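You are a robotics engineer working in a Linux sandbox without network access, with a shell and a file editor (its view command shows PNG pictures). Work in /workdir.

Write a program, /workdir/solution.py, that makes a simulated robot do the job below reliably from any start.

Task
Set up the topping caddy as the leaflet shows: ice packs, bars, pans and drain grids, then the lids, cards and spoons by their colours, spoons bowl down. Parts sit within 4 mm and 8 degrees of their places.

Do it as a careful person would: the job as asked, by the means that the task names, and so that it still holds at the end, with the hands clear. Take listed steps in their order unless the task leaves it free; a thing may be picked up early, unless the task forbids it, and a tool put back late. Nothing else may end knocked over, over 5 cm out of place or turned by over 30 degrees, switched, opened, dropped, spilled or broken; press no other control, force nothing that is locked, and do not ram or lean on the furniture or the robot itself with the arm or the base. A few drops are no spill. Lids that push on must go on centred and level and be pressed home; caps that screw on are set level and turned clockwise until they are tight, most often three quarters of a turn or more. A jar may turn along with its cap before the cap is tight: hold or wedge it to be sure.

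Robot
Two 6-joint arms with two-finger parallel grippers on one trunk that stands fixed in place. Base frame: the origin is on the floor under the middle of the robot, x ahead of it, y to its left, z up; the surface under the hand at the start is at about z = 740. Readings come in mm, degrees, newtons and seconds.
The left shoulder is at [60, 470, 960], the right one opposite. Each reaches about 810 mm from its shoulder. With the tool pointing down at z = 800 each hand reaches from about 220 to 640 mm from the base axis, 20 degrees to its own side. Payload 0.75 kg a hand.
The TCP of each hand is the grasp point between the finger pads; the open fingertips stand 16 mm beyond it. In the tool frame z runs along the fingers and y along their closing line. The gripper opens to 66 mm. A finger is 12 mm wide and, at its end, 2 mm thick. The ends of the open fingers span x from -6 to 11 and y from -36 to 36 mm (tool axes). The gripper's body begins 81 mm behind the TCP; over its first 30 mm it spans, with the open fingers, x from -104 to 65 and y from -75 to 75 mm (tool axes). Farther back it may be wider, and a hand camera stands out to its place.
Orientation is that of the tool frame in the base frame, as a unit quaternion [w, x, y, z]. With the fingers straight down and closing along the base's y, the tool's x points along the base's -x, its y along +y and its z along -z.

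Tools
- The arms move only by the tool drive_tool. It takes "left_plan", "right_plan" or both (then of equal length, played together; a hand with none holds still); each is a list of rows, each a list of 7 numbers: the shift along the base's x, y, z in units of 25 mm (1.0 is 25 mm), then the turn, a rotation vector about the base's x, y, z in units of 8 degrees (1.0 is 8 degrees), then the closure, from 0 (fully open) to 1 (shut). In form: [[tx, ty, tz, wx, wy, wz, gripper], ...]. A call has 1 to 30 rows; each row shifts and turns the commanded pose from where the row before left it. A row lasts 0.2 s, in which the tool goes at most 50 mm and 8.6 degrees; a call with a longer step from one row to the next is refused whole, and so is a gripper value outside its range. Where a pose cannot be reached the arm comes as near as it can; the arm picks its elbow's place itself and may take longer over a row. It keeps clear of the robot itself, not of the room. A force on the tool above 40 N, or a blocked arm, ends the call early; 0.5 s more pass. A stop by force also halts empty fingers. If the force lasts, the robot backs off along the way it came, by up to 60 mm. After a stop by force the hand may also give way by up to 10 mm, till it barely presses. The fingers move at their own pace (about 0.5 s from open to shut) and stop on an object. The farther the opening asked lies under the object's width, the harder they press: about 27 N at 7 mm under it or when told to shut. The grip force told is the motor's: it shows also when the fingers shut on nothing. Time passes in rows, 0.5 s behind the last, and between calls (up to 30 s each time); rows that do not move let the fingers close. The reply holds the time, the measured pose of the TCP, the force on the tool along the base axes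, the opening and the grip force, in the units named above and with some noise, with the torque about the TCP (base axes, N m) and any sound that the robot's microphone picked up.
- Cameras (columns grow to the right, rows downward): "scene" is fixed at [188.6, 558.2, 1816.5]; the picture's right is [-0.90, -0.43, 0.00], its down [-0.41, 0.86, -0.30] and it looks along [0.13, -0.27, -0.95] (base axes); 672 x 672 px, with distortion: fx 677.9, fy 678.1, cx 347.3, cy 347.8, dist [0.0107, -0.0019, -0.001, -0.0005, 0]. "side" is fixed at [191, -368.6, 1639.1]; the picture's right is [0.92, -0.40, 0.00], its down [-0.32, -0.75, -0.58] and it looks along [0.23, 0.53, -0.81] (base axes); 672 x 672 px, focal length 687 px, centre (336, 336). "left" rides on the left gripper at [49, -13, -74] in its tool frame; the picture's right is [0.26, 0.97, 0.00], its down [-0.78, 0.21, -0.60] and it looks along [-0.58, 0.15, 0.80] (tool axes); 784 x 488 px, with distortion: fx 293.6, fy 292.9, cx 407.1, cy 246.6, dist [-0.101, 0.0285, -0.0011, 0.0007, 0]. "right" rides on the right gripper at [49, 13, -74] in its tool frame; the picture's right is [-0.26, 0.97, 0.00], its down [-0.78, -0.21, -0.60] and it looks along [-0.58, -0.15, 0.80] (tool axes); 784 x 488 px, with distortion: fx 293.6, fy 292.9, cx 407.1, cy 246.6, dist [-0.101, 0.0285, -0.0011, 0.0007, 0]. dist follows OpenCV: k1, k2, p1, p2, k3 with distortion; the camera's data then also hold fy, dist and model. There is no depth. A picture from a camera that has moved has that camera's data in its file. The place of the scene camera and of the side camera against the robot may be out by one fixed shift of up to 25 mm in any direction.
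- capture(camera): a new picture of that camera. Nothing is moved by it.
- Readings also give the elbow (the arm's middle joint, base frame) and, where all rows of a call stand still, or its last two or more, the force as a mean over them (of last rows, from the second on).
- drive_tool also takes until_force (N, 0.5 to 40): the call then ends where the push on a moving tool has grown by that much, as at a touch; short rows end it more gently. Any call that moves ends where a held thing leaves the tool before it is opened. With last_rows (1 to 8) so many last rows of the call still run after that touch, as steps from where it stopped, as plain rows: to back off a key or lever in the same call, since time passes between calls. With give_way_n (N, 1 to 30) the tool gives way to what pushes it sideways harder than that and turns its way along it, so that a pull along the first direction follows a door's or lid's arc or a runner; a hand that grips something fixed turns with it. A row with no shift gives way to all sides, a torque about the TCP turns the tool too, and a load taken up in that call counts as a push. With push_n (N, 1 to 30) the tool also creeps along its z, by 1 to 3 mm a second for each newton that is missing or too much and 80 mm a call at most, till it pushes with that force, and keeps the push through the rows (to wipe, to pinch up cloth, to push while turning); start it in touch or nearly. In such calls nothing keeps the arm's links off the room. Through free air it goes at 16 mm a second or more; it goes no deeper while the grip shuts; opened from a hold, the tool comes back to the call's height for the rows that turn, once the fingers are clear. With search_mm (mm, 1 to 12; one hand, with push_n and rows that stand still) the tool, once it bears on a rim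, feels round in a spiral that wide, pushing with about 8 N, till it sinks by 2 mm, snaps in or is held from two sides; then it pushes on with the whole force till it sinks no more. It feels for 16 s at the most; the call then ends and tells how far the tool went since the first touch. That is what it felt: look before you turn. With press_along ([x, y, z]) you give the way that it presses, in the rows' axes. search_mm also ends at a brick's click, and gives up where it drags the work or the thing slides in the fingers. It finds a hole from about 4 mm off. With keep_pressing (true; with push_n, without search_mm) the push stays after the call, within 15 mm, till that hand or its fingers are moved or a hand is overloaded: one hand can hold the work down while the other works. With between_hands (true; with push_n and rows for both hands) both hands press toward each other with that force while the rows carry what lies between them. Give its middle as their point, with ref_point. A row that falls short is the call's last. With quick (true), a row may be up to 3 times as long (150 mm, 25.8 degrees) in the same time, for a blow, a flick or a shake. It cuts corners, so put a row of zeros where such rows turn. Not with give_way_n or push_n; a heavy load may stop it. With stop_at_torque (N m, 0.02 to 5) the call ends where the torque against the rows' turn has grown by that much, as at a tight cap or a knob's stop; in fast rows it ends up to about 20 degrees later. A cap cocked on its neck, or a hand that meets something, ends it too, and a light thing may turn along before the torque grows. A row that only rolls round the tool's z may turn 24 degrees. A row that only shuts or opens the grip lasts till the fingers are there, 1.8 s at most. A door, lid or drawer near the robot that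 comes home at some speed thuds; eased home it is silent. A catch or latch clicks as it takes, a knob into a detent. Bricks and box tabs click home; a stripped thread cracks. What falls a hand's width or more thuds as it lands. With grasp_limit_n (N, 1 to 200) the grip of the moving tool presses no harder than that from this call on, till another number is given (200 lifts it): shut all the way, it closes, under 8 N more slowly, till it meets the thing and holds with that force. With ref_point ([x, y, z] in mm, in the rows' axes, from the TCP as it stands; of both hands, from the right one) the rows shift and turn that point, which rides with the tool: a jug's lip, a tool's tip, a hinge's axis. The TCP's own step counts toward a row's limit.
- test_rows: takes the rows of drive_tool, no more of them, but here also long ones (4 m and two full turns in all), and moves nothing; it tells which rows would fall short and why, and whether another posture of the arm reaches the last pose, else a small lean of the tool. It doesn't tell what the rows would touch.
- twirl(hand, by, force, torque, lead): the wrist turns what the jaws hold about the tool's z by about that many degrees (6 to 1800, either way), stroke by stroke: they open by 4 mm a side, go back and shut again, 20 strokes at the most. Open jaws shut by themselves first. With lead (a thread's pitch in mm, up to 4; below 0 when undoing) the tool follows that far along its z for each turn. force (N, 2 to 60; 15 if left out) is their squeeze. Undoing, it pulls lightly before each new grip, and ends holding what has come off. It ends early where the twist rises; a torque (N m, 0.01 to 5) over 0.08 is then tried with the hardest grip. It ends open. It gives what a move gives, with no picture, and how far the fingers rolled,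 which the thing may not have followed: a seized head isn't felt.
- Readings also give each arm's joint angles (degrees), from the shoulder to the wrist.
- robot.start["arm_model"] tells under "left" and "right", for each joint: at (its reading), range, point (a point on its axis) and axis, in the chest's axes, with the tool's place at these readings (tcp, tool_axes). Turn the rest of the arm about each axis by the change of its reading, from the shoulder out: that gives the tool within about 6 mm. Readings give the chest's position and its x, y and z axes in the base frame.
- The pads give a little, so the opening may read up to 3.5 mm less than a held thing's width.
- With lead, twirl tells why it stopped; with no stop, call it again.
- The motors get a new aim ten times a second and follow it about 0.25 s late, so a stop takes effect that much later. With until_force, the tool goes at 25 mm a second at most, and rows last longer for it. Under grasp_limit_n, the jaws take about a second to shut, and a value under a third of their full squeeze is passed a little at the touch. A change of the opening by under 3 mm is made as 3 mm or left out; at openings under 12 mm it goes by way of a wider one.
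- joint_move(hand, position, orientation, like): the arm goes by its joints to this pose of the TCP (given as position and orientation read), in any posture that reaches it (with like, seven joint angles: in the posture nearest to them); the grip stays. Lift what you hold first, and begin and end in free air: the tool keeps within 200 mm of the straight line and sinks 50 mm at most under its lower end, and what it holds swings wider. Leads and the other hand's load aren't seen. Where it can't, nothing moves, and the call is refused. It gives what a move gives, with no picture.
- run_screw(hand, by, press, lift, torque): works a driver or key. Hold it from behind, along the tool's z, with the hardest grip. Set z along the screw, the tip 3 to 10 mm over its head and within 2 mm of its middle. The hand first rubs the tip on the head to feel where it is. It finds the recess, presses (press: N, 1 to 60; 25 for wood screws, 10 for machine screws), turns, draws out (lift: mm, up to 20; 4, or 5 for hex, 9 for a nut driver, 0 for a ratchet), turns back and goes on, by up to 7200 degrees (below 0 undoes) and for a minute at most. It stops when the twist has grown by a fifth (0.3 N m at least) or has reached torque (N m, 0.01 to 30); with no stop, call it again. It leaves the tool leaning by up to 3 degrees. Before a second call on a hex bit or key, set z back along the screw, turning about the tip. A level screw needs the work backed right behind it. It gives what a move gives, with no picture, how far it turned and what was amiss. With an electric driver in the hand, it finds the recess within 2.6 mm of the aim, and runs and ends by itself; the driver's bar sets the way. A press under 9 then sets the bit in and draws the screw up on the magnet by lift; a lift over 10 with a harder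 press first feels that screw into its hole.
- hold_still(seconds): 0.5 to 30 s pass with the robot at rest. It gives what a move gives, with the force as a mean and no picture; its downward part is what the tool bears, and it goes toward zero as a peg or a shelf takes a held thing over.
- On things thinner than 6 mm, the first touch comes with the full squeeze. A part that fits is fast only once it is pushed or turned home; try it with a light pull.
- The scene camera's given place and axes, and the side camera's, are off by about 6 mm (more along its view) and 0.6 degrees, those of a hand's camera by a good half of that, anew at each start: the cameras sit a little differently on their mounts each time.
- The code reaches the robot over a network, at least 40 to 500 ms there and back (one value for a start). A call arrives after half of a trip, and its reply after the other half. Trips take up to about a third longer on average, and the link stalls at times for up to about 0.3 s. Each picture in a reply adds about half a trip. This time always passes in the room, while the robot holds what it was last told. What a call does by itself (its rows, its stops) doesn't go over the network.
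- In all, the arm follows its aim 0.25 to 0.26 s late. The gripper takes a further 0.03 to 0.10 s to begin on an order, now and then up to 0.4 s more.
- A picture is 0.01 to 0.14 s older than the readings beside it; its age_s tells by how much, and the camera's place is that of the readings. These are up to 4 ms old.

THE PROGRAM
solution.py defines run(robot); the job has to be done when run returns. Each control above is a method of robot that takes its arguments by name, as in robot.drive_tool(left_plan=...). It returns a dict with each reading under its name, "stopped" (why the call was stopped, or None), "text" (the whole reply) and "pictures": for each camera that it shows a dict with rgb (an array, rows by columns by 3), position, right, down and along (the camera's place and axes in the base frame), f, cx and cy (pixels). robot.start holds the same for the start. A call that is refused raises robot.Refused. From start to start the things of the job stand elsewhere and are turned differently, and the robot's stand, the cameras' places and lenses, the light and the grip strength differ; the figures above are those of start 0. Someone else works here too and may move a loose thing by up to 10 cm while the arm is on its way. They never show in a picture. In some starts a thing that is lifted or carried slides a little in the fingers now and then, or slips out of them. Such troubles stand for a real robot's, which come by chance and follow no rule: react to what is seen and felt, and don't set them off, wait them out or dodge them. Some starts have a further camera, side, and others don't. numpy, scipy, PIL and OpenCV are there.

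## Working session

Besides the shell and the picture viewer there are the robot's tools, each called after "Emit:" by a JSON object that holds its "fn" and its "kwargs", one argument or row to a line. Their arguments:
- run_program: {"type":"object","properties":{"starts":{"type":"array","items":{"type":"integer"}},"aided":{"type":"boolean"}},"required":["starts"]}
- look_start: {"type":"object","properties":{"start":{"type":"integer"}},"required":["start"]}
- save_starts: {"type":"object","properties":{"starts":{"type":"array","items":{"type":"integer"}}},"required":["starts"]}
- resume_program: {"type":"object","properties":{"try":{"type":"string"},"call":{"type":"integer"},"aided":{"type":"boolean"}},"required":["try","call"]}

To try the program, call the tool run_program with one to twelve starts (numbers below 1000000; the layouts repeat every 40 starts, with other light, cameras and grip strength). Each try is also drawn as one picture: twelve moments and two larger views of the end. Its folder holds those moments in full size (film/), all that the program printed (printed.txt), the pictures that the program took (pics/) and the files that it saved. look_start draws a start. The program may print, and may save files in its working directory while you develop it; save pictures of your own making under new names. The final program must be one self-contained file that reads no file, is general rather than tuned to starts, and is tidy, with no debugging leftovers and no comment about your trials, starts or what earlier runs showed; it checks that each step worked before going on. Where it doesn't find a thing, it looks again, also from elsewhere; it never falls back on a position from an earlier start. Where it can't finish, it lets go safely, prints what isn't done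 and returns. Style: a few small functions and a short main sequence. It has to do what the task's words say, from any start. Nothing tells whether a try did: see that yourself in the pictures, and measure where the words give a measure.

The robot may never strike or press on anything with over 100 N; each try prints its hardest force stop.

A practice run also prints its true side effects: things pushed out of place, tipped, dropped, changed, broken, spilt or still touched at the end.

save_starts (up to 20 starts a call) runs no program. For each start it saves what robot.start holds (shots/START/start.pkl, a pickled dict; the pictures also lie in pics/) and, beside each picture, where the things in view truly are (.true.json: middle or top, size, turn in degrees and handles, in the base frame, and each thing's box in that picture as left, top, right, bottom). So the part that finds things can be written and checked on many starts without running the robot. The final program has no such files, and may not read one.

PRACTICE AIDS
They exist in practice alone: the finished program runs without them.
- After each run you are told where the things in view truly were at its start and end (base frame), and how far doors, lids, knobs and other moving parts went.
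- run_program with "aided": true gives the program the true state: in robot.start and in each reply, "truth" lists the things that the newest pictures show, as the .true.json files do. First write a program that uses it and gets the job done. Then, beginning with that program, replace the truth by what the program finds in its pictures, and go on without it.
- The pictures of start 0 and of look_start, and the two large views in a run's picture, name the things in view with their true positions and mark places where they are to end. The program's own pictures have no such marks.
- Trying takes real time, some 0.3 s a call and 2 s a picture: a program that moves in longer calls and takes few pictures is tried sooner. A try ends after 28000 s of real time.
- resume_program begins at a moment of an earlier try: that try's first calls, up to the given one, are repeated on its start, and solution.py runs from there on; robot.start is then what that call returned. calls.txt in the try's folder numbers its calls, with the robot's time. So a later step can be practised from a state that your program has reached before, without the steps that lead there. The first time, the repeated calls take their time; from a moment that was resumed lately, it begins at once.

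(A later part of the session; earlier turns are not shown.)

```bash
cd /workdir; cat src/d_arm.py src/e_table.py
```

```text
# ---------------------------------------------------------------- the arms

UPPER_ARM, FOREARM, HAND, SHOULDER_BEND = 305.94, 300.0, 200.0, 11.31
LOWEST, HIGHEST = np.array([-100, -60, 22, -150, 14, -172]), np.array([100, 69, 150, 150, 122, 172])
FULL_GAP = 66.0
DOWN = turned(y=180)


class Trouble(Exception):
    """A step did not go as it should."""


def reading_pose(reply, side):
    w, *axis = reply[side + "_orientation"]
    angle = np.degrees(2 * np.arctan2(np.linalg.norm(axis), w))
    return pose(reply[side + "_position"], angle * unit(np.array(axis)))


def strain(joints):
    """How awkward postures are: endless beyond the joints' limits."""
    spare = np.minimum(joints - LOWEST, HIGHEST - joints)
    cost = 3 * np.exp(-spare / (5, 2, 5, 20, 8, 6)).sum(-1) + (joints[..., 5] / 200) ** 2
    return np.where((spare > 0).all(-1), cost, np.inf)


def backed(tool, distance):
    return tool @ pose((0, 0, -distance))


def step_between(start, end):
    """The shift and the turn from one pose to another, in base axes."""
    return np.r_[end[:3, 3] - start[:3, 3], to_twist(end @ invert(start))[3:]]


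def stepped(start, step):
    return pose(start[:3, 3] + step[:3], rotation(step[3:]) @ start[:3, :3])


def limited(step, shift, turn):
    return step / max(1, np.linalg.norm(step[:3]) / shift, np.linalg.norm(step[3:]) / turn)


@dataclass(eq=False)
class Load(Thing):
    """A thing in the fingers, placed in tool axes."""
    thing: Thing = None
    taken: np.ndarray = None    # how it was taken, or where it has slid to
    width: float = 0.0
    catches: int = 0            # how often it has caught on the way into its slot


class Arm:
    """One arm with its gripper and camera. Joints are as read; poses are the true ones."""

    def __init__(self, robot, side):
        self.robot, self.side = robot, side
        model, chest = robot.start["arm_model"][side], np.round(robot.start["chest position"])
        self.shoulder = chest + model["point"][1]
        self.error = np.zeros(6)        # true joint angles less the readings
        self.flange = pose()            # where the fingers truly sit on the wrist
        self.lens = robot.start["pictures"][side]
        self.nominal_mount = invert(pose(chest + model["tcp"], squared_up(model["tool_axes"]))) @ camera_pose(self.lens)
        self.mount = self.nominal_mount
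        self.push = np.zeros(6)         # which way each joint was last driven
        self.opening = FULL_GAP
        self.load = None
        self.read(robot.start)
        self.aim = self.command(self.joints)    # where the robot's command is believed to stand

    def read(self, reply):
        self.joints = self.inverse(reading_pose(reply, self.side))
        self.gap = reply[self.side + "_finger_gap"]

    def forward(self, joints):
        heading = rotation((0, 0, joints[0]))
        upper = heading @ rotation((0, joints[1] + SHOULDER_BEND, 0))
        fore = heading @ rotation((0, joints[1] + joints[2], 0))
        tool = fore @ rotation((0, 0, joints[3])) @ rotation((0, joints[4], 0)) @ rotation((0, 0, joints[5]))
        return pose(self.shoulder + UPPER_ARM * upper[:, 2] + FOREARM * fore[:, 2] + HAND * tool[:, 2], tool)

    def inverse(self, places):
        x, y, z = np.moveaxis(places[..., :3, 3] - HAND * places[..., :3, 2] - self.shoulder, -1, 0)
        span = np.sqrt(x * x + y * y + z * z)
        heading, slope = np.arctan2(y, x), np.arctan2(np.hypot(x, y), z)
        upper, fore = (np.arccos(np.clip((a * a + span * span - b * b) / (2 * a * span), -1, 1))
                       for a, b in ((UPPER_ARM, FOREARM), (FOREARM, UPPER_ARM)))
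        side = np.stack([-np.sin(heading), np.cos(heading), 0 * heading], -1)
        along = np.sin(slope + fore)[..., None] * np.cross(side, UP) + np.cos(slope + fore)[..., None] * UP
        rest = np.stack([np.cross(side, along), side, along], -2) @ places[..., :3, :3]
        angles = [heading, slope - upper, upper + fore, np.arctan2(rest[..., 1, 2], rest[..., 0, 2]),
                  np.arccos(np.clip(rest[..., 2, 2], -1, 1)), np.arctan2(rest[..., 2, 1], -rest[..., 2, 0])]
        return np.degrees(np.stack(angles, -1)) + (0, -SHOULDER_BEND, SHOULDER_BEND, 0, 0, 0)

    def tool(self, joints=None):
        return self.forward((self.joints if joints is None else joints) + self.error) @ self.flange

    def joints_for(self, tools):
        return self.inverse(tools @ invert(self.flange)) - self.error

    def nearest_joints(self, tool):
        """Joints for a pose; one that is too far away is drawn in toward the shoulder."""
        inward = unit((self.shoulder - tool[:3, 3]) * (1, 1, 0))
        joints = self.joints_for(np.array([pose(inward * step) @ tool for step in np.arange(0, 120, 0.5)]))
        within = (joints[:, 2] > LOWEST[2] - 1) & (joints[:, 1] < HIGHEST[1] + 0.5)
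        return np.clip(joints[np.argmax(within)], LOWEST - 1, HIGHEST + 1)

    def bearing(self, point):
        return np.degrees(np.arctan2(point[1] - self.shoulder[1], point[0] - self.shoulder[0]))

    def over(self, heading, radius, height, lean=0.0):
        """A pose that points down, placed by its bearing and distance from the shoulder."""
        return pose((*self.shoulder[:2], TABLE + height), (0, 0, heading)) @ pose((radius, 0, 0), (0, 180 - lean, 0))

    def view(self, data):
        fingers = [carry(invert(self.mount), finger)
                   for piece in FINGER_PIECES for finger in both_fingers(piece, self.gap)]
        return View(data, self.tool() @ self.mount, fingers, self.joints)

    def sees(self, tool, points):
        """Which of some points are in the camera's picture beyond the fingertips, with the tool at a pose."""
        x, y, z = carry(invert(tool @ self.mount), points).T
        return (abs(x) < 1.2 * z) & (y > -0.8 * z) & (y < 0.1 * z)

    def look(self):
        data = self.robot.capture(camera=self.side)["pictures"][self.side]
        self.joints = self.inverse(camera_pose(data) @ invert(self.nominal_mount))
        return self.view(data)

    def command(self, joints):
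        """The pose to ask for, so that weight and friction leave the joints at some angles."""
        upper, fore = np.sin(np.radians([joints[1] + SHOULDER_BEND, joints[1] + joints[2]]))
        weight = np.array([0, -0.9 * upper - 0.5 * fore, -0.55 * fore, 0, 0, 0])
        friction = np.array([0.12, 0.5 + 0.47 * upper, 0.37, 0.12, 0.12, 0.12])
        return self.forward(joints + weight + self.push * friction)

    def learn(self):
        """Corrects where the command is believed to stand, by where the arm has come to rest."""
        step = step_between(self.aim, self.command(self.joints))
        step[3:] *= np.linalg.norm(step[3:]) > 0.7
        self.aim = stepped(self.aim, limited(step / 2, 5, 1))

    def row_to(self, aim, opening):
        step = limited(step_between(self.aim, aim), 49, 8.4)
        self.aim, self.opening = stepped(self.aim, step), opening
        return [*map(float, step / (25, 25, 25, 8, 8, 8)), float(1 - opening / FULL_GAP)]

    def drive(self, aims, openings):
        """Sends the command through some poses, one row each."""
        steps = list(zip(aims, openings))
        for first in range(0, len(steps), 30):
            rows = [self.row_to(*step) for step in steps[first:first + 30]]
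            reply = self.robot.drive_tool(**{self.side + "_plan": rows})
            self.read(reply)
            if reply["stopped"] or "out of reach" in reply["text"]:
                self.push *= not reply["stopped"]
                asked, self.aim = self.aim, self.command(self.joints)
                if self.load and "left the tool" in reply["text"]:
                    raise Trouble(f"the {self.lose()} slipped out of the {self.side} hand")
                if reply["stopped"] or np.linalg.norm((self.aim - asked)[:3, 3]) > 12:
                    raise Trouble(f"the {self.side} arm did not get through: {reply['stopped'] or 'out of reach'}")

    def lose(self):
        """Gives up the load for lost below the hand."""
        thing, middle = self.load.thing, carry(self.tool() @ self.load.place, self.load.shape.bounds.mean(0))
        thing.near, self.load = np.r_[middle[:2], TRAY_FLOOR], None
        return thing

    def grip(self, opening):
        self.drive([self.aim] * 3, [opening] * 3)

    def paced(self, path, speed):
        """Joint angles along a path, some mm apart and closer at both ends."""
        path = np.vstack([self.joints, path])
        tools = [self.forward(joints) for joints in path]
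        steps = np.array([offset(a, b) for a, b in zip(tools, tools[1:])]).reshape(-1, 2, 3)
        run = np.r_[0, np.cumsum((np.linalg.norm(steps, axis=2) / (speed, 7.5)).max(1) + 1e-6)]
        pace = np.r_[0.3, 0.7, np.ones(int(run[-1])), 0.7, 0.3]
        return np.stack([np.interp(np.cumsum(pace) / pace.sum() * run[-1], run, column) for column in path.T], 1)

    def play(self, rows, first=None, then=None):
        """Moves through joint angles, one row each, with the fingers set first or afterwards."""
        aims, last = [self.aim] * (2 if first else 0), self.joints
        for joints in rows:
            moved = abs(joints - last) > 0.1
            self.push, last = np.where(moved, np.sign(joints - last), self.push), np.where(moved, joints, last)
            aims.append(self.command(joints))
        self.drive(aims + aims[-1:] * 3, [first or self.opening] * (len(aims) + 1) + [then or first or self.opening] * 2)

    def follow(self, path, speed=35, **fingers):
        """Moves along joint angles through free air."""
        self.play(self.paced(path, speed), **fingers)
        self.learn()
        if np.linalg.norm(offset(self.tool(), self.tool(path[-1]))[:3]) > 18:
            raise Trouble(f"the {self.side} arm is held up")

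    def line_to(self, tool, start=None):
        """Joints along the straight way to a pose."""
        start = self.tool() if start is None else start
        way = offset(start, tool)
        shares = np.linspace(0, 1, 2 + int(np.linalg.norm(way[:3]) / 8))[1:]
        return np.array([self.nearest_joints(start @ from_twist(share * way)) for share in shares])

    def slide(self, tool, speed=18, **fingers):
        self.follow(self.line_to(tool), speed, **fingers)

    def creep(self, tool, speed=7):
        """Moves slowly and straight, where the hand may touch something."""
        self.play(self.paced(self.line_to(tool), speed))

    def miss(self, tool, point):
        """The way from a point that rides on the tool to where a pose puts it."""
        return carry(tool, point) - carry(self.tool(), point)

    def go_on(self, tool, step, point, gain=0.4, wiggle=0.0):
        """Steps on from about a pose, making up for part of the miss at a point.

        The wrist may wiggle the fingers in circles of some mm on the way: it has the least friction.
        """
        before, onward = self.command(self.joints), self.nearest_joints(pose(step) @ tool) - self.joints
        self.push = np.where(abs(onward) > 0.35, np.sign(onward), self.push)
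        wrist = backed(stepped(self.aim, step_between(before, self.command(self.joints))), HAND)
        step, aims = step + gain * self.miss(tool, point), []
        for share in np.linspace(0, 1, 29 if wiggle else 2 + int(np.linalg.norm(step) / 5))[1:]:
            sway = np.degrees(wiggle / HAND) * np.sin(np.pi * share ** 1.4) ** 0.6 * np.exp(22j * share)
            sunk = pose(step * share ** (0.55 if wiggle else 1))
            aims.append(backed(sunk @ wrist @ turned(sway.real, sway.imag), -HAND))
        self.drive(aims + aims[-1:] * 2, [self.opening] * (len(aims) + 2))

    def settle(self, tool, point, way, **fingers):
        """Runs up to a pose. Each joint comes in as it will go on, so its friction stays the same."""
        goal = self.nearest_joints(tool)
        onward = goal - self.nearest_joints(pose(-12 * way) @ tool)
        onward = np.copysign(np.maximum(abs(onward), (0.5, 0.9, 0.9, 0, 0, 0)), onward)
        run_up = (backed(self.tool(goal - onward), HAND) - backed(self.tool(goal), HAND))[:3, 3]
        far, near, nearer = (pose(share * run_up) @ tool for share in (1.4, 0.7, 0.3))
        rows = self.paced(self.line_to(far), 18)
        self.play(np.vstack([rows, np.linspace(rows[-1], self.nearest_joints(near), 4)]), **fingers)
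        self.go_on(near, -0.4 * run_up, point, 0.85)
        self.go_on(nearer, -0.3 * run_up, point, 0.5)


# ---------------------------------------------------------------- calibration

LIKELY_ERRORS = np.array([1.5, 0.6, 0.6, 4, 2, 4, 0.8, 0.8, 0.8, 0.3, 0.3, 0.3])


def find_mount(arm):
    """Finds where the hand's camera sits from how it sees the fingers."""
    view = View(arm.look().data, arm.nominal_mount)
    found = fit(Thing(fingers_shape(arm.gap)), [view], pose(), (3, 3, 3, 0.4, 0.4, 0.4), frame=view.place)
    if found.support > 0.55:
        arm.mount = invert(found.place) @ arm.nominal_mount
    return found.support > 0.55


@dataclass
class Sighting:
    """Where a camera saw a thing that stands level at a known height."""
    arm: Arm
    view: View
    thing: Thing
    height: float
    found: Fit

    def __post_init__(self):
        self.in_tool = self.arm.mount @ invert(self.view.place) @ self.found.place
        spread = 3 * np.linalg.inv(self.found.certainty + 1e-3 * np.eye(6)) + np.diag([0.2, 0.2, 0.3, 0.05, 0.05, 0.04]) ** 2
        self.weight = np.linalg.cholesky(np.linalg.inv(spread)).T

    def misfit(self):
        return self.weight @ offset(self.arm.tool(self.view.joints) @ self.in_tool, self.thing.place)


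def solve_errors(arms, sightings):
    """Sets the arms' joint errors and the things' places so that all sightings agree."""
    heights = {sighting.thing: sighting.height for sighting in sightings}

    def misfit(values):
        for arm, own in zip(arms, values[:24].reshape(2, 12) * LIKELY_ERRORS):
            arm.error, arm.flange = own[:6], from_twist(own[6:])
        for (thing, height), (x, y, yaw) in zip(heights.items(), values[24:].reshape(-1, 3)):
            thing.place = pose((x, y, height), (0, 0, yaw))
        return np.concatenate([values[:24], *(sighting.misfit() for sighting in sightings)])

    values = np.concatenate([*(np.r_[arm.error, to_twist(arm.flange)] / LIKELY_ERRORS for arm in arms),
                             *([*thing.place[:2, 3], yaw_of(thing.place)] for thing in heights)])
    for caution in (0, 0.2, 0.4, 0.4):
        now = misfit(values)
        gains = np.stack([misfit(values + 0.01 * step) - now for step in np.eye(len(values))], 1) / 0.01
        trust = 1 / np.sqrt(1 + (caution * now) ** 2)
        values -= np.linalg.lstsq(gains * trust[:, None], now * trust, rcond=None)[0]
    misfit(values)


# ---------------------------------------------------------------- what stands on the table

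MAP_CORNER, MAP_SIZE = np.array([0, -800]), (1700, 1000)
STAND_FRONT, STAND_TOP = 195, 835    # the robot's own stand
PAD = pose((2.6, 0, 11))    # the middle of the pads, in tool axes


def outline_points(vertices, step):
    """Points along all the lines between some vertices."""
    lines = [line(a, b, step)[:, :3] for a, b in itertools.combinations(vertices, 2)]
    return np.vstack([vertices, *lines])


FINGER_POINTS = np.vstack([outline_points(FINGER_PIECES[0], 12), *FINGER_PIECES[1:]])
BODY_POINTS = np.array([(x, y, -81) for x in np.linspace(-104, 65, 9) for y in np.linspace(-75, 75, 9)
                        if abs(x) < 45 or abs(y) < 40]
                       + [(x, y, z) for x in (35, 65) for y in (-30, 0, 30) for z in (-66, -111)]
                       + [(-104, y, -150) for y in (-40, 0, 40)]
                       + [(x, y, -HAND) for x in (-30, 30) for y in (-30, 30)])


def hand_points(gap, load=None):
    """Points on a gripper and on what it holds, in tool axes."""
    points = [*both_fingers(FINGER_POINTS, gap), BODY_POINTS]
    if load:
        points.append(carry(load.place, outline_points(corners(load.shape.bounds), 15)))
    return np.vstack(points)


def heights_at(relief, points):
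    cells = np.clip(np.rint(points[..., :2] - MAP_CORNER), 0, (MAP_SIZE[1] - 1, MAP_SIZE[0] - 1)).astype(int)
    return relief[cells[..., 1], cells[..., 0]]


def clearance(relief, tools, points):
    """How far above the relief points stay that ride on a tool, or on each of many."""
    points = points @ np.swapaxes(tools[..., :3, :3], -1, -2) + tools[..., None, :3, 3]
    return (points[..., 2] - heights_at(relief, points)).min(-1)


def levelled(place, height):
    return pose((*place[:2, 3], height), (0, 0, yaw_of(place)))


def overlap(a, b):
    """The share of the smaller thing's footprint that lies on the other's."""
    def footprint(thing):
        return cv2.convexHull(carry(thing.place, corners(thing.shape.bounds))[:, :2].astype(np.float32))
    a, b = footprint(a), footprint(b)
    return cv2.intersectConvexConvex(a, b)[0] / min(cv2.contourArea(a), cv2.contourArea(b))


class Table:
    """The things whose places are known."""

    def __init__(self):
        self.caddy = Thing(CADDY)
        self.things = [self.caddy]
        self.drawn = False    # whether the caddy has been drawn nearer

    def placed(self, *but):
        return [thing for thing in self.things if thing.place is not None and thing not in but]

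    def of_kind(self, shape, colour=None):
        return [thing for thing in self.things if thing.shape is shape and thing.colour == colour]

    def contents(self):
        """What is in the caddy, or on it."""
        def is_inside(thing):
            middle = carry(invert(self.caddy.place) @ thing.place, thing.shape.bounds.mean(0))
            return (abs(middle - CADDY.bounds.mean(0))[:2] < (122, 101)).all()
        return [thing for thing in self.placed(self.caddy) if is_inside(thing)]

    def move_caddy(self, place):
        """Takes a new pose for the caddy and all that is in it."""
        change = place @ invert(self.caddy.place)
        for thing in self.contents():
            thing.place = change @ thing.place
        self.caddy.place = place

    def extent(self):
        """The part of the table that the trays and the caddy span: rows x and y."""
        points = np.vstack([carry(thing.place, corners(thing.shape.bounds))
                            for thing in self.placed() if thing.shape in (TRAY, CADDY)])
        return np.array([points.min(0), points.max(0)]).T[:2]

    def relief(self, margin=0, *but):
        """The height of the highest thing within a margin of each square mm."""
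        relief = np.full(MAP_SIZE, TABLE, np.float32)
        blocks = [carry(thing.place, corners(block)) for thing in self.placed(*but) for block in thing.shape.blocks]
        for block in sorted(blocks, key=lambda block: block[:, 2].max()):
            hull = cv2.convexHull(np.rint(16 * (block[:, :2] - MAP_CORNER)).astype(np.int32))
            cv2.fillConvexPoly(relief, hull, float(block[:, 2].max()), shift=4)
        if self.of_kind(TRAY):    # the leaflet leans back behind the trays
            beyond = MAP_CORNER[0] + np.arange(MAP_SIZE[1]) - self.extent()[0, 1] - 25
            np.maximum(relief, TABLE + 2.5 * beyond.astype(np.float32), out=relief)
        else:
            np.maximum(relief, TABLE + 90, out=relief)
        relief[:, :STAND_FRONT - MAP_CORNER[0]] = STAND_TOP
        return cv2.dilate(relief, np.ones((2 * margin + 1,) * 2, np.uint8)) if margin else relief


def route(table, arm, goal):
    """Joints that lead up, across and down to a posture, clear of all that is known."""
    relief, points = np.maximum(table.relief(15), TABLE + 40), hand_points(max(arm.gap, arm.opening), arm.load)
    start, end = arm.tool(), arm.tool(goal)
    for level in min(start[2, 3], end[2, 3]) + np.arange(0, 300, 15):
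        up, down = (arm.line_to(raised(tool, max(level - tool[2, 3], 0)), tool) for tool in (start, end))
        across = np.linspace(up[-1], down[-1], 3 + int(abs(up[-1] - down[-1]).max() / 3))
        if min(clearance(relief, arm.tool(joints), points) for joints in across) > 20:
            break
    return np.vstack([up, across, down[::-1], goal])


def travel(table, arm, goal, **options):
    arm.follow(route(table, arm, goal), **options)


def park(table, arm):
    goal = arm.joints_for(arm.over(np.sign(arm.shoulder[1]) * 10, 280, 240))
    if abs(goal - arm.joints).max() > 8:
        travel(table, arm, goal)


ATTITUDES = np.array([turned(roll, -lean) @ turned(z=spin) @ DOWN for lean in range(-30, 61, 10)
                      for roll in range(-45, 46, 15) for spin in range(-180, 180, 20)])


def viewpoints(table, arm, target, distance, like):
    """Postures that look at a point, each from another side, and their costs.

    The cheapest come first: those at about a distance, with the tool turned like a given pose.
    """
    sight = arm.mount[:3, :3] @ unit(np.array([0, -0.35, 1]))
    extra = np.repeat([0, 30, 60, 100, 150, 220], len(ATTITUDES))
    tools = np.tile(turned(z=arm.bearing(target)) @ ATTITUDES, (6, 1, 1))
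    aimed = arm.mount[:3, 3] + (distance + extra)[:, None] * sight
    tools[:, :3, 3] = target - np.einsum("nij,nj->ni", tools[:, :3, :3], aimed)
    joints = arm.joints_for(tools)
    turn = np.degrees(np.arccos(np.clip((tools[:, :3, :3] * like[:3, :3]).sum((1, 2)) / 2 - 0.5, -1, 1)))
    costs = strain(joints) + extra / 40 + turn / 40
    order = np.argsort(costs)[:min(np.isfinite(costs).sum(), 1500)]
    order = order[clearance(table.relief(15), tools[order], hand_points(FULL_GAP, arm.load)[::2]) > 22]
    if not len(order):
        raise Trouble(f"the {arm.side} hand cannot look at {target.round()}")
    sides = np.rint((tools[order, :3, :3] @ sight)[:, :2] / 0.25)
    order = order[np.sort(np.unique(sides, axis=0, return_index=True)[1])]
    return joints[order], costs[order]


def look_from(table, arm, joints):
    travel(table, arm, joints, first=None if arm.load else FULL_GAP)
    return arm.look()


def look_toward(table, arm, target, distance, lean, roll, spin):
    """Takes a picture of a point, with the tool turned about as asked."""
    like = turned(z=arm.bearing(target)) @ turned(roll, -lean) @ turned(z=spin) @ DOWN
    return look_from(table, arm, viewpoints(table, arm, target, distance, like)[0][0])
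```

```bash
cd /workdir; cat src/f_plan.py src/g_find.py
```

```text
# ---------------------------------------------------------------- grasps and places

@dataclass(eq=False)
class Grasp:
    held: np.ndarray            # the tool in the thing's axes once the jaws have squared it up
    width: float
    cost: float = 0.0
    tools: np.ndarray = None    # the tool, more or less askew, as the fingers shut
    skews: np.ndarray = None    # what each of these costs

    @property
    def opening(self):
        return min(self.width + 11, FULL_GAP)


def grasps(pinches, width, shifts=(0,), most_lean=40, rolls=(0,), twists=(0,), cost=0):
    """Ways to pinch a thing. A pinch has z along the fingers and y along their closing line.

    Shifts go toward the camera's side, so that it sees the thing's end; the first is the best.
    """
    skews = list(itertools.product(rolls, twists))
    turns = np.array([turned(z=twist) @ turned(x=roll) for roll, twist in skews])
    found, costs = [], (np.array(skews) ** 2).sum(1) / 50
    for pinch, flip, shift, lean in itertools.product(pinches, (0, 180), shifts, range(-most_lean, most_lean + 1, 5)):
        middle, tip = pinch @ turned(z=flip) @ pose((shift, 0, 0)), turned(y=lean) @ invert(PAD)
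        price = cost + (lean / 25) ** 2 + abs(shift - shifts[0]) / 15
        found.append(Grasp(middle @ tip, width, price, middle @ turns @ tip, costs))
    return found


def across_x(*point, swing=0):
    return pose(point, (0, 0, 90)) @ DOWN @ turned(y=swing)


def across_y(*point, swing=0):
    return pose(point) @ DOWN @ turned(y=swing)


SOME, BOTH = (0, -6, 6, -12, 12), (-1, 1)
SPOON_END = pose((0, 50, 5), (90, 0, 0))
GRASPS = {    # those with a cost are for things that have fallen over
    ICE: grasps([across_x(0, 0, 12)], 50, (6, -12, 22, -30, 34), 45, SOME, (0, -10, 10, -20, 20))
    + grasps([pose((s * 15, 0, 10), (0, s * 90, 0)) @ across_x(0, 0, 0) for s in BOTH], 20, cost=3),
    BAR: grasps([across_x(0, 0, 8.5)], 12, (18, 5, 30, 42, 54), 40, SOME),
    PAN: grasps([across_y(0, s * 56.15, 47.3) for s in BOTH], 2.7, (0,), 45, SOME)
    + grasps([across_x(s * 33.65, 0, 47.3) for s in BOTH], 2.7, (0, -25, 25), 55, cost=2)
    + grasps([across_x(0, 0, 14, swing=180)], 59, cost=3),
    GRID: grasps([across_y(0, 0, 19)], 5, (0,), 50, SOME, (0, -10, 10))
    + grasps([across_x(0, 0, 4.5, swing=swing) for swing in (0, 180)], 49, (0, -25, 25), cost=3),
    LID: grasps([across_x(0, 0, 21)], 12, (11, 0, -11), 50, SOME)
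    + grasps([across_y(0, 0, 21)], 40, most_lean=50, cost=3)
    + grasps([across_x(0, 0, 1.5, swing=180)], 62, (0, -25, 25), 15, cost=3),
    CARD: grasps([across_y(0, 0, 30)], 3, (0, -15, 15), 55, (*SOME, -18, 18))
    + grasps([across_x(0, 0, 14, swing=s * 90) @ pose((0, 0, -4)) for s in BOTH], 50, most_lean=0, cost=3),
    SPOON: grasps([across_x(0, -5, 6.5), across_x(0, -5, 3, swing=180)], 12, (0, -15, 15), 35, SOME)
    + grasps([SPOON_END], 5, most_lean=65, cost=0.2) + grasps([SPOON_END @ turned(z=90)], 12, most_lean=65)}
CADDY_GRASPS = grasps([across_x(lane, 79, 65) for lane in LANES.values()], 35, most_lean=0, rolls=SOME)


@dataclass(eq=False)
class Goal:
    """Where a thing is let go of. It gets there down a way of some depth."""
    place: np.ndarray
    depth: float = 5.0
    way: np.ndarray = field(default_factory=UP.copy)
    cost: float = 0.0


HOVER = 22    # how far above the way in a load is looked at
CARD_LEANS = {0: 0, 6: 0, -6: 0, 12: 8, -12: 8, 17: 10, -17: 10}    # and how far up it then stays


@dataclass(eq=False)
class Slot:
    """A place in the caddy, and the thing that has been chosen for it."""
    shape: Shape
    lane: float
    seat: np.ndarray
    depth: float
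    colour: str = None
    pan: "Slot" = None      # the slot of the pan that it goes in or on
    thing: Thing = None

    def place(self, table):
        return table.caddy.place @ pose((self.lane, 0, 0)) @ self.seat

    def error(self, table):
        """How far the middle of the thing is from its place, and how it is turned."""
        middle, place = pose(self.shape.bounds.mean(0)), self.place(table)
        return min((offset(place @ middle, self.thing.place @ turned(z=turn) @ middle) for turn in self.shape.turns),
                   key=lambda error: abs(error[5]))

    def goals(self, table):
        """The ways in. A lid or a grid follows its pan, and a card may go in leaning."""
        place = self.place(table)
        if self.pan and self.pan.thing and self.pan.thing.place is not None:
            place = place @ from_twist(self.pan.error(table) * (1, 1, 0, 0, 0, 1) * (1 if self.shape is LID else 0.6))
        leans = CARD_LEANS if self.shape is CARD else {0: 0}
        places = [(place @ turned(z=turn) @ pose((0, 0, 8 + high / 2), (lean, 0, 0)) @ pose((0, 0, high / 2 - 8)), lean, high)
                  for turn in self.shape.turns for lean, high in leans.items()]
        return [Goal(place, self.depth - high, place[:3, 2] if lean else UP, abs(lean) / 4) for place, lean, high in places]


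def all_slots():
    """The leaflet's steps, in their order."""
    upright = pose((0, 74.1, 74.5), (90, 0, 0)) @ pose((0, 0, -4.5))
    pans = [Slot(PAN, lane, pose((0, 0, 34)), 36) for lane in LANES.values()]
    return [[Slot(ICE, lane, pose((0, 0, 12)), 58, "blue") for lane in (-50, 50)],
            [Slot(BAR, lane, pose((0, 0, 58)), 12) for lane in (-38, 38)],
            pans,
            [Slot(GRID, pan.lane, pose((0, 0, 37)), 36, None, pan) for pan in pans],
            [Slot(LID, pan.lane, pose((0, 0, 76)), 8, colour, pan) for colour, pan in zip(LANES, pans)],
            [Slot(CARD, lane, pose((0, -96.1, 12)), 14, colour) for colour, lane in LANES.items()],
            [Slot(SPOON, lane, upright, 58, colour) for colour, lane in LANES.items()]]


def resting_places(table, thing):
    """Poses where a thing would lie level and firm, clear of all that stands higher."""
    relief, half = table.relief(0, thing), thing.shape.bounds[1, :2]
    highest, firm = cv2.dilate(relief, np.ones((9, 9), np.uint8)), cv2.erode(relief, np.ones((4, 4), np.uint8))
    floor = level_grid(np.c_[-half, half + 1], 0, 3).reshape(-1, 3)
    angles = np.radians(np.arange(0, 360, 45))
    sides = (floor[:, :2] / half) @ [np.cos(angles), np.sin(angles)] > 0.45
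    middles, area, places = level_grid(table.extent(), 0, 10).reshape(-1, 3), table.extent(), []
    for yaw in range(0, 180, 15):
        points = middles[:, None] + carry(turned(z=yaw), floor)
        top = heights_at(highest, points).max(1)
        rests = ((heights_at(firm, points) > top[:, None] - 1.2) @ sides).all(1) & (points[..., 0] > area[0, 0]).all(1)
        places += [pose((x, y, z), (0, 0, yaw + turn)) for (x, y, _), z in zip(middles[rests], top[rests])
                   for turn in (0, 180) if z < TABLE + 90 and (x < area[0, 1] - 60)]
    return np.array(places).reshape(-1, 4, 4)


# ---------------------------------------------------------------- planning

@dataclass(eq=False)
class Offer:
    """An arm with a grasp, what it costs so far, and where it is to be used."""
    cost: float
    arm: Arm = None
    grasp: Grasp = None
    tool: np.ndarray = None     # the tool in the thing's axes as the fingers shut
    goal: Goal = None
    step: str = "seat"          # what is done at the goal
    taker: "Offer" = None


def cheapest(offers):
    return min(offers, key=lambda offer: offer.cost, default=Offer(np.inf))


def possible(offers):
    return sorted((offer for offer in offers if np.isfinite(offer.cost)), key=lambda offer: offer.cost)


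def tool_costs(relief, arm, tools, opening, lift):
    """What tool poses cost an arm that must also rise by lift and back away from them."""
    costs = strain(arm.joints_for(np.array([tools, raised(tools, lift), backed(tools, 55)]))).max(0)
    reached = np.isfinite(costs)
    if reached.any():
        room = clearance(relief, tools[reached], hand_points(opening))
        costs[reached] += np.where(room < -1.5, np.inf, 2.5 * np.exp(-np.maximum(room, -2) / 2.5))
    return costs


def ways_to_take(table, arms, thing):
    """The grasps that reach a thing. After setbacks, others than the best get their turn."""
    relief, offers = table.relief(0, thing), []
    for arm, grasp in itertools.product(arms, GRASPS.get(thing.shape, CADDY_GRASPS)):
        costs = tool_costs(relief, arm, thing.place @ grasp.tools, grasp.opening, 20) + grasp.skews
        whim = RANDOM.uniform(0, thing.setbacks)
        offers.append(Offer(costs.min() + grasp.cost + whim, arm, grasp, grasp.tools[costs.argmin()]))
    return possible(offers)


def grips(arms, shape):
    """All the ways to hold a kind of thing."""
    return possible(Offer(grasp.cost, arm, grasp, grasp.held) for arm in arms for grasp in GRASPS[shape])


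def ways_to_seat(table, slot, offers):
    goals, relief, seated = slot.goals(table), table.relief(0, slot.thing), []
    places, prices = np.array([goal.place for goal in goals]), [goal.cost for goal in goals]
    rim = carry(table.caddy.place, CADDY.marks[::4, :3])
    for offer in offers:
        tools = places @ offer.grasp.held
        costs = tool_costs(relief, offer.arm, tools, offer.grasp.opening, slot.depth + 10) + prices
        for reached in np.flatnonzero(np.isfinite(costs)):
            costs[reached] += 2.5 * np.exp(-offer.arm.sees(raised(tools[reached], slot.depth + HOVER), rim).mean() / 0.08)
        seated.append(replace(offer, cost=offer.cost + costs.min(), goal=goals[costs.argmin()]))
    return possible(seated)


def relay(table, thing, givers, takers):
    """The best way to put a thing down where a hand that can seat it may take it."""
    if thing.shape in (CARD, SPOON) or not takers:
        return Offer(np.inf)
    places, relief = resting_places(table, thing), table.relief(0, thing)
    near = [np.min([np.linalg.norm(places[:, :2, 3] - offer.arm.shoulder[:2], axis=1) for offer in offers], 0)
            for offers in (givers, takers)]
    places = places[np.maximum(*near) < 720]
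    places = places[RANDOM.permutation(len(places))[:500]]
    if not len(places):
        return Offer(np.inf)
    give, take = (np.array([offer.cost + tool_costs(relief, offer.arm, places @ offer.grasp.held, offer.grasp.opening, 20)
                            for offer in offers[:150]]) for offers in (givers, takers))
    costs = 3 + give.min(0) + take.min(0) + 0.7 * (places[:, 2, 3] > TRAY_FLOOR + 2)
    best = costs.argmin()
    return replace(givers[give[:, best].argmin()], cost=costs[best], goal=Goal(places[best]), step="put down")


def hands_apart(first, second):
    """How near two grippers come to each other on one thing."""
    a, b = (carry(grasp.held, hand_points(grasp.opening)) for grasp in (first, second))
    return cdist(a, b).min()


@functools.cache
def held_out(arm):
    """Tool poses between the two arms that are easy for one of them, and their costs."""
    turns = np.array([turned(z=yaw) @ turned(y=-lean) @ turned(z=spin) @ DOWN
                      for yaw in range(0, 360, 20) for lean in range(10, 111, 20) for spin in range(0, 360, 20)])
    tools = np.vstack([pose((x, y, TABLE + z)) @ turns for x in (350, 420, 490) for y in (-130, -40, 50) for z in (100, 150, 210)])
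    costs = strain(arm.joints_for(np.array([tools, backed(tools, 70)]))).max(0) + (tools[:, 2, 3] - TABLE) / 100
    return tools[costs < 4], costs[costs < 4]


def meeting(relief, thing, giver, taker):
    """Where one hand can best hold out a thing for the other."""
    tools, costs = held_out(giver.arm)
    places = tools @ invert(giver.grasp.held)
    tools = places @ taker.grasp.held
    costs = costs + strain(taker.arm.joints_for(np.array([tools, backed(tools, 70)]))).max(0)
    order = np.argsort(costs)[:300]
    points = np.vstack([outline_points(corners(thing.shape.bounds), 25),
                        *(carry(offer.grasp.held, hand_points(FULL_GAP))[::2] for offer in (giver, taker))])
    costs = np.where(clearance(relief, places[order], points) > 25, costs[order], np.inf)
    return replace(giver, cost=costs.min(), goal=Goal(places[order[costs.argmin()]]), step="hand over", taker=taker)


def passing(table, thing, givers, takers):
    """The best way to pass a thing from one hand to the other in the air."""
    relief, offers = table.relief(15, thing), []
    pairs = [(giver, taker) for giver in givers[:40] for taker in takers[:150] if giver.arm is not taker.arm]
    for giver, taker in sorted(pairs, key=lambda pair: pair[0].cost + pair[1].cost)[:1500]:
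        cost, apart = 4 + giver.cost + taker.cost, hands_apart(giver.grasp, taker.grasp)
        if len(offers) == 80 or cost + 2.5 > cheapest(offers).cost:
            break
        if apart > 12:
            offers.append(meeting(relief, thing, giver, taker))
            offers[-1].cost += cost + 40 / apart
    return cheapest(offers)


def plan(table, arms, slot, givers):
    """The best next step toward its slot for a thing that a hand holds, or may take."""
    best = cheapest(ways_to_seat(table, slot, givers))
    if best.cost > 6 and givers:
        takers = ways_to_seat(table, slot, grips(arms, slot.shape))
        best = cheapest([best, relay(table, slot.thing, givers, takers), passing(table, slot.thing, givers, takers)])
        if takers and np.isinf(best.cost):    # it may go on from the other hand
            best = passing(table, slot.thing, givers, grips(arms, slot.shape))
    return best


# ---------------------------------------------------------------- finding things

BETWEEN_TRAYS = ((330, 680), (-100, 400))
CADDY_VIEWS = {    # distance, lean, roll and spin
    "left": [(300, 15, 0, 0), (220, 0, 15, -60), (200, -10, -15, -130), (210, 30, -15, 60), (220, 30, 15, 130)],
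    "right": [(330, 20, 0, 0), (300, 35, 15, 50), (300, 20, -15, -50), (300, 45, 0, -120)]}
TRAYS_FROM_CADDY = {"left": (0, 305, 0), "right": (0, -310, 0)}    # roughly
LANDMARKS = {"left": {LID: 3, PAN: 3}, "right": {ICE: 2, GRID: 3}}
SMALL_PARTS = {"left": {CARD: 3}, "right": {SPOON: 3, BAR: 2}}
SEEN, SURE = 0.57, 0.7    # shares of a thing's edges that the pictures show
GROUNDS = {BAR: (TRAY_FLOOR + 6, TABLE), SPOON: (TRAY_FLOOR + 4,)}


def around(point, reach):
    return np.array(point[:2])[:, None] + (-reach, reach)


def best_fit(fits):
    return max(fits, key=lambda found: found.support, default=Fit(None))


def spot_caddy(table, view, reach=70):
    """Finds the caddy in a view that may be some degrees off."""
    caddy = table.caddy
    area = BETWEEN_TRAYS if caddy.place is None else around(caddy.place[:3, 3], reach)
    return best_fit(fit(caddy, [view], guess @ turned(z=turn), (6, 6, 12, 4, 4, 4))
                    for _, guess in search(caddy, [view], area, TABLE, 3) for turn in (0, 180))


def calibrate(table, arms):
    """Looks at the caddy in many postures, to learn its place and the arms' joint errors."""
    sightings = []
    for arm in arms:
        for way in CADDY_VIEWS[arm.side] * 2:
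            if sum(sighting.arm is arm for sighting in sightings) == len(CADDY_VIEWS[arm.side]):
                break
            middle = np.mean(BETWEEN_TRAYS, 1) if table.caddy.place is None else table.caddy.place[:2, 3]
            view = look_toward(table, arm, np.r_[middle, TABLE + 35], *way)
            found = spot_caddy(table, view)
            if found.support > 0.72:
                sightings.append(Sighting(arm, view, table.caddy, TABLE, found))
                table.caddy.place = found.place
                solve_errors(arms, sightings)
        park(table, arm)
        if sum(sighting.arm is arm for sighting in sightings) < 2:
            raise Trouble(f"the {arm.side} hand does not find the caddy")
    return sightings


def best_views(views, thing):
    """The three views that show the most of a thing, and from nearest by."""
    points = carry(thing.place, corners(thing.shape.bounds))

    def worth(view):
        return (view.shows(view.pixels(points)).mean() + 0.1) / np.linalg.norm(view.place[:3, 3] - points.mean(0))
    return sorted(views, key=worth)[-3:]


def is_free(table, thing):
    """Whether no other part is known to be where a thing is thought to be."""
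    def heights(thing):
        return np.sort(carry(thing.place, corners(thing.shape.bounds))[:, 2])[[0, -1]]

    def shares_room(other):
        top = TABLE + 9 if other.shape is CADDY else heights(other)[1]
        return min(high, top) > max(low, heights(other)[0]) + 2 and overlap(thing, other) > 0.3

    low, high = heights(thing)
    return not any(shares_room(other) for other in table.placed() if other.shape in (*GRASPS, CADDY))


def find(table, things, views, area, steps=(0,)):
    """Searches an area for like things, and places as many of them as it is sure of."""
    shape, colour, found = things[0].shape, things[0].colour, []
    spread = (3, 4, 6, 8, 4, 3) if shape is BAR else (3, 3, 3, 3, 3, 3)
    for ground in np.add.outer(steps, GROUNDS.get(shape, [TRAY_FLOOR])).ravel():
        guesses = [Thing(shape, colour, guess) for _, guess in search(things[0], views, area, ground, 30)]
        guesses = [thing for thing in guesses if is_free(table, thing)][:len(things) + (6 if shape is BAR else 3)]
        found += [fit(thing, best_views(views, thing), thing.place, spread, table.placed()) for thing in guesses]
    waiting = list(things)
    for result in sorted(found, key=lambda result: -result.evidence):
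        if waiting and result.support > 0.55 and is_free(table, Thing(shape, colour, result.place)):
            waiting.pop().place = result.place


def find_stock(table, stock, views, area):
    """Adds the parts of some kinds to the table, found or not."""
    added = []
    for shape, count in stock.items():
        colours = {ICE: ["blue"], LID: LANES, CARD: LANES, SPOON: LANES}.get(shape, [None])
        for colour in colours:
            things = [Thing(shape, colour) for _ in range(count // len(colours))]
            table.things += things
            find(table, things, views, area)
            added += things
    return [thing for thing in added if thing.place is not None]


def find_tray(table, views, area):
    tray = Thing(TRAY)
    for _, guess in search(tray, views, area, TABLE, 1):
        tray.place = levelled(fit(tray, views, guess, (3, 3, 1, 0.3, 0.3, 2), table.placed()).place, TABLE)
        table.things.append(tray)


def add_fittings(table):
    """Adds the holders that the cards stand in and the rails that the spoons lie on."""
    trays = table.of_kind(TRAY)
    for thing in table.placed():
        if thing.shape is CARD:
            table.things.append(Thing(HOLDER, place=levelled(thing.place, TRAY_FLOOR)))
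    spoons = [thing.place[:3, 3] for thing in table.placed() if thing.shape is SPOON]
    if spoons and trays:
        places = [tray.place @ turned(z=turn) for tray in trays for turn in (0, 180)]
        place = min(places, key=lambda place: np.linalg.norm(carry(place, (75, 87, 0)) - np.median(spoons, 0)))
        table.things.append(Thing(RAILS, place=place))


def look_over(table, arm, middle):
    """Takes pictures of a part of the table about as large as a tray."""
    spots = ((-115, -1), (0, -1), (100, -1), (100, 1), (0, 1), (-115, 1))
    return [look_toward(table, arm, middle + (x, 60 * side, 0), 225, 5, -12 * side, (20 if x else -20) * side) for x, side in spots]


def take_stock(table, arms, arm, views, sightings):
    """Finds an arm's tray and parts. The large parts also tell more about the joint errors."""
    area = around(table.caddy.place[:3, 3] + TRAYS_FROM_CADDY[arm.side], 210)
    for thing in find_stock(table, LANDMARKS[arm.side], views, area):
        for view in best_views(views, thing):
            found = fit(thing, [view], thing.place, (3, 3, 3, 1, 1, 1), table.placed(thing))
            if found.support > 0.65:
                sightings.append(Sighting(arm, view, thing, TRAY_FLOOR, found))
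    solve_errors(arms, sightings)
    views = [view.seen_from(arm.tool(view.joints) @ arm.mount) for view in views]
    find_tray(table, views, area)
    find_stock(table, SMALL_PARTS[arm.side], views, area)


def survey(table, arms):
    """Finds the caddy, the trays and all the parts."""
    sightings = calibrate(table, arms)
    for arm in arms:
        views = look_over(table, arm, table.caddy.place[:3, 3] + TRAYS_FROM_CADDY[arm.side])
        park(table, arm)
        take_stock(table, arms, arm, views, sightings)
    add_fittings(table)


# ---------------------------------------------------------------- looking closely

def middle_of(thing):
    return thing.place @ pose(thing.shape.bounds.mean(0))


def doubt(table, thing, views):
    """How unsure of a thing's pose some views would leave us."""
    gains = np.vstack([edge_gains(view, *visible_edges(thing.shape, thing.place, view, table.placed(thing)),
                                  middle_of(thing), thing) for view in views])
    variances = np.diag(np.linalg.inv(gains.T @ gains / 10 + np.diag([0.05] * 6 + [BLOOM ** -2])))
    return variances[:3].sum() + 0.3 * variances[3:6].sum()


def best_viewpoint(table, arm, things, other_eyes, distance=170):
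    """The posture whose view of some things adds most to the views from other camera poses."""
    target, blank = np.mean([middle_of(thing)[:3, 3] for thing in things], 0), arm.view(arm.lens)
    like = other_eyes[-1] @ invert(arm.mount) if other_eyes else arm.tool()

    def worth(joints, cost):
        views = [blank.seen_from(eye) for eye in (*other_eyes, arm.tool(joints) @ arm.mount)]
        return np.log(sum(doubt(table, thing, views) for thing in things)) + 0.15 * cost

    options = list(zip(*viewpoints(table, arm, target, distance, like)))[:40]
    return min(options, key=lambda option: worth(*option))[0]


def refit(table, thing, views):
    """Fits a thing about its place, and moves it by much only if the views clearly say so."""
    near, far = (fit(thing, views, thing.place, spread, table.placed(thing), middle_of(thing))
                 for spread in ((2, 2, 1.2, 1.5, 1.5, 2.5), (6, 6, 7, 11, 11, 8)))
    return far if far.support > max(near.support + 0.08, SURE - 0.05) else near


def measure(table, arm, things, views, distance=170):
    """Places things by some views, with more views while in doubt. What is not seen is lost."""
    for more in (True, True, False):
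        fits = [refit(table, thing, views) for thing in things]
        if not more or min(found.support for found in fits) > SURE:
            break
        eyes = [view.place for view in views]
        views = [*views, look_from(table, arm, best_viewpoint(table, arm, things, eyes, distance))]
    for thing, found in zip(things, fits):
        thing.near, thing.place = middle_of(thing)[:3, 3], found.place if found.support > SEEN else None
    for thing in things:
        if thing.place is None:
            raise Trouble(f"the {thing} is not where it was")


def sight_caddy(table, arm, view):
    """Corrects the caddy's place to where a view has it; tells whether it is seen there."""
    others = table.placed(table.caddy)
    if arm.load:
        others.append(Thing(arm.load.shape, place=arm.tool() @ arm.load.place))
    found = fit(table.caddy, [view], levelled(table.caddy.place, TABLE), (2.5, 2.5, 1, 0.3, 0.3, 1), others)
    if found.support > 0.5:
        table.move_caddy(found.place)
    return found.support > 0.5


def seek_caddy(table, arm):
    """Looks for the caddy from farther away."""
    for way in CADDY_VIEWS[arm.side]:
        view = look_toward(table, arm, carry(table.caddy.place, (0, 0, 35)), 320, *way[1:])
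        found = spot_caddy(table, view, 130)
        if found.support > 0.5:
            return table.move_caddy(levelled(found.place, TABLE))
    raise Trouble("the caddy is not to be found")


def inspect(table, arm, things, distance=170):
    """Measures how things sit in the caddy: from where the camera is, and from another side."""
    views = []
    for view in (arm.look(), None):
        view = view or look_from(table, arm, best_viewpoint(table, arm, things, [views[0].place], distance))
        before = table.caddy.place
        sight_caddy(table, arm, view)
        views = [old.seen_from(table.caddy.place @ invert(before) @ old.place) for old in views] + [view]
    measure(table, arm, things, views, distance)


def nearest_arm(arms, point):
    return min(arms, key=lambda arm: np.linalg.norm(arm.shoulder - point))


def seek(table, arms, thing):
    """Looks for a lost thing: around where it was, and then over both trays and the caddy."""
    spots = [table.caddy.place[:3, 3] + step for step in (*TRAYS_FROM_CADDY.values(), 0)]
    if thing.near is not None:
        spots = [thing.near, *sorted(spots, key=lambda spot: np.linalg.norm(spot - thing.near))]
    for spot in spots:
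        arm = nearest_arm(arms, spot)
        clear_way(table, arms, arm)
        find(table, [thing], look_over(table, arm, np.r_[spot[:2], TABLE]), around(spot, 180), (0, -5, 8))
        if thing.place is not None:
            return
    raise Trouble(f"the {thing} is not to be found")


def clear_way(table, arms, working):
    for arm in arms:
        if arm is not working:
            park(table, arm)
```

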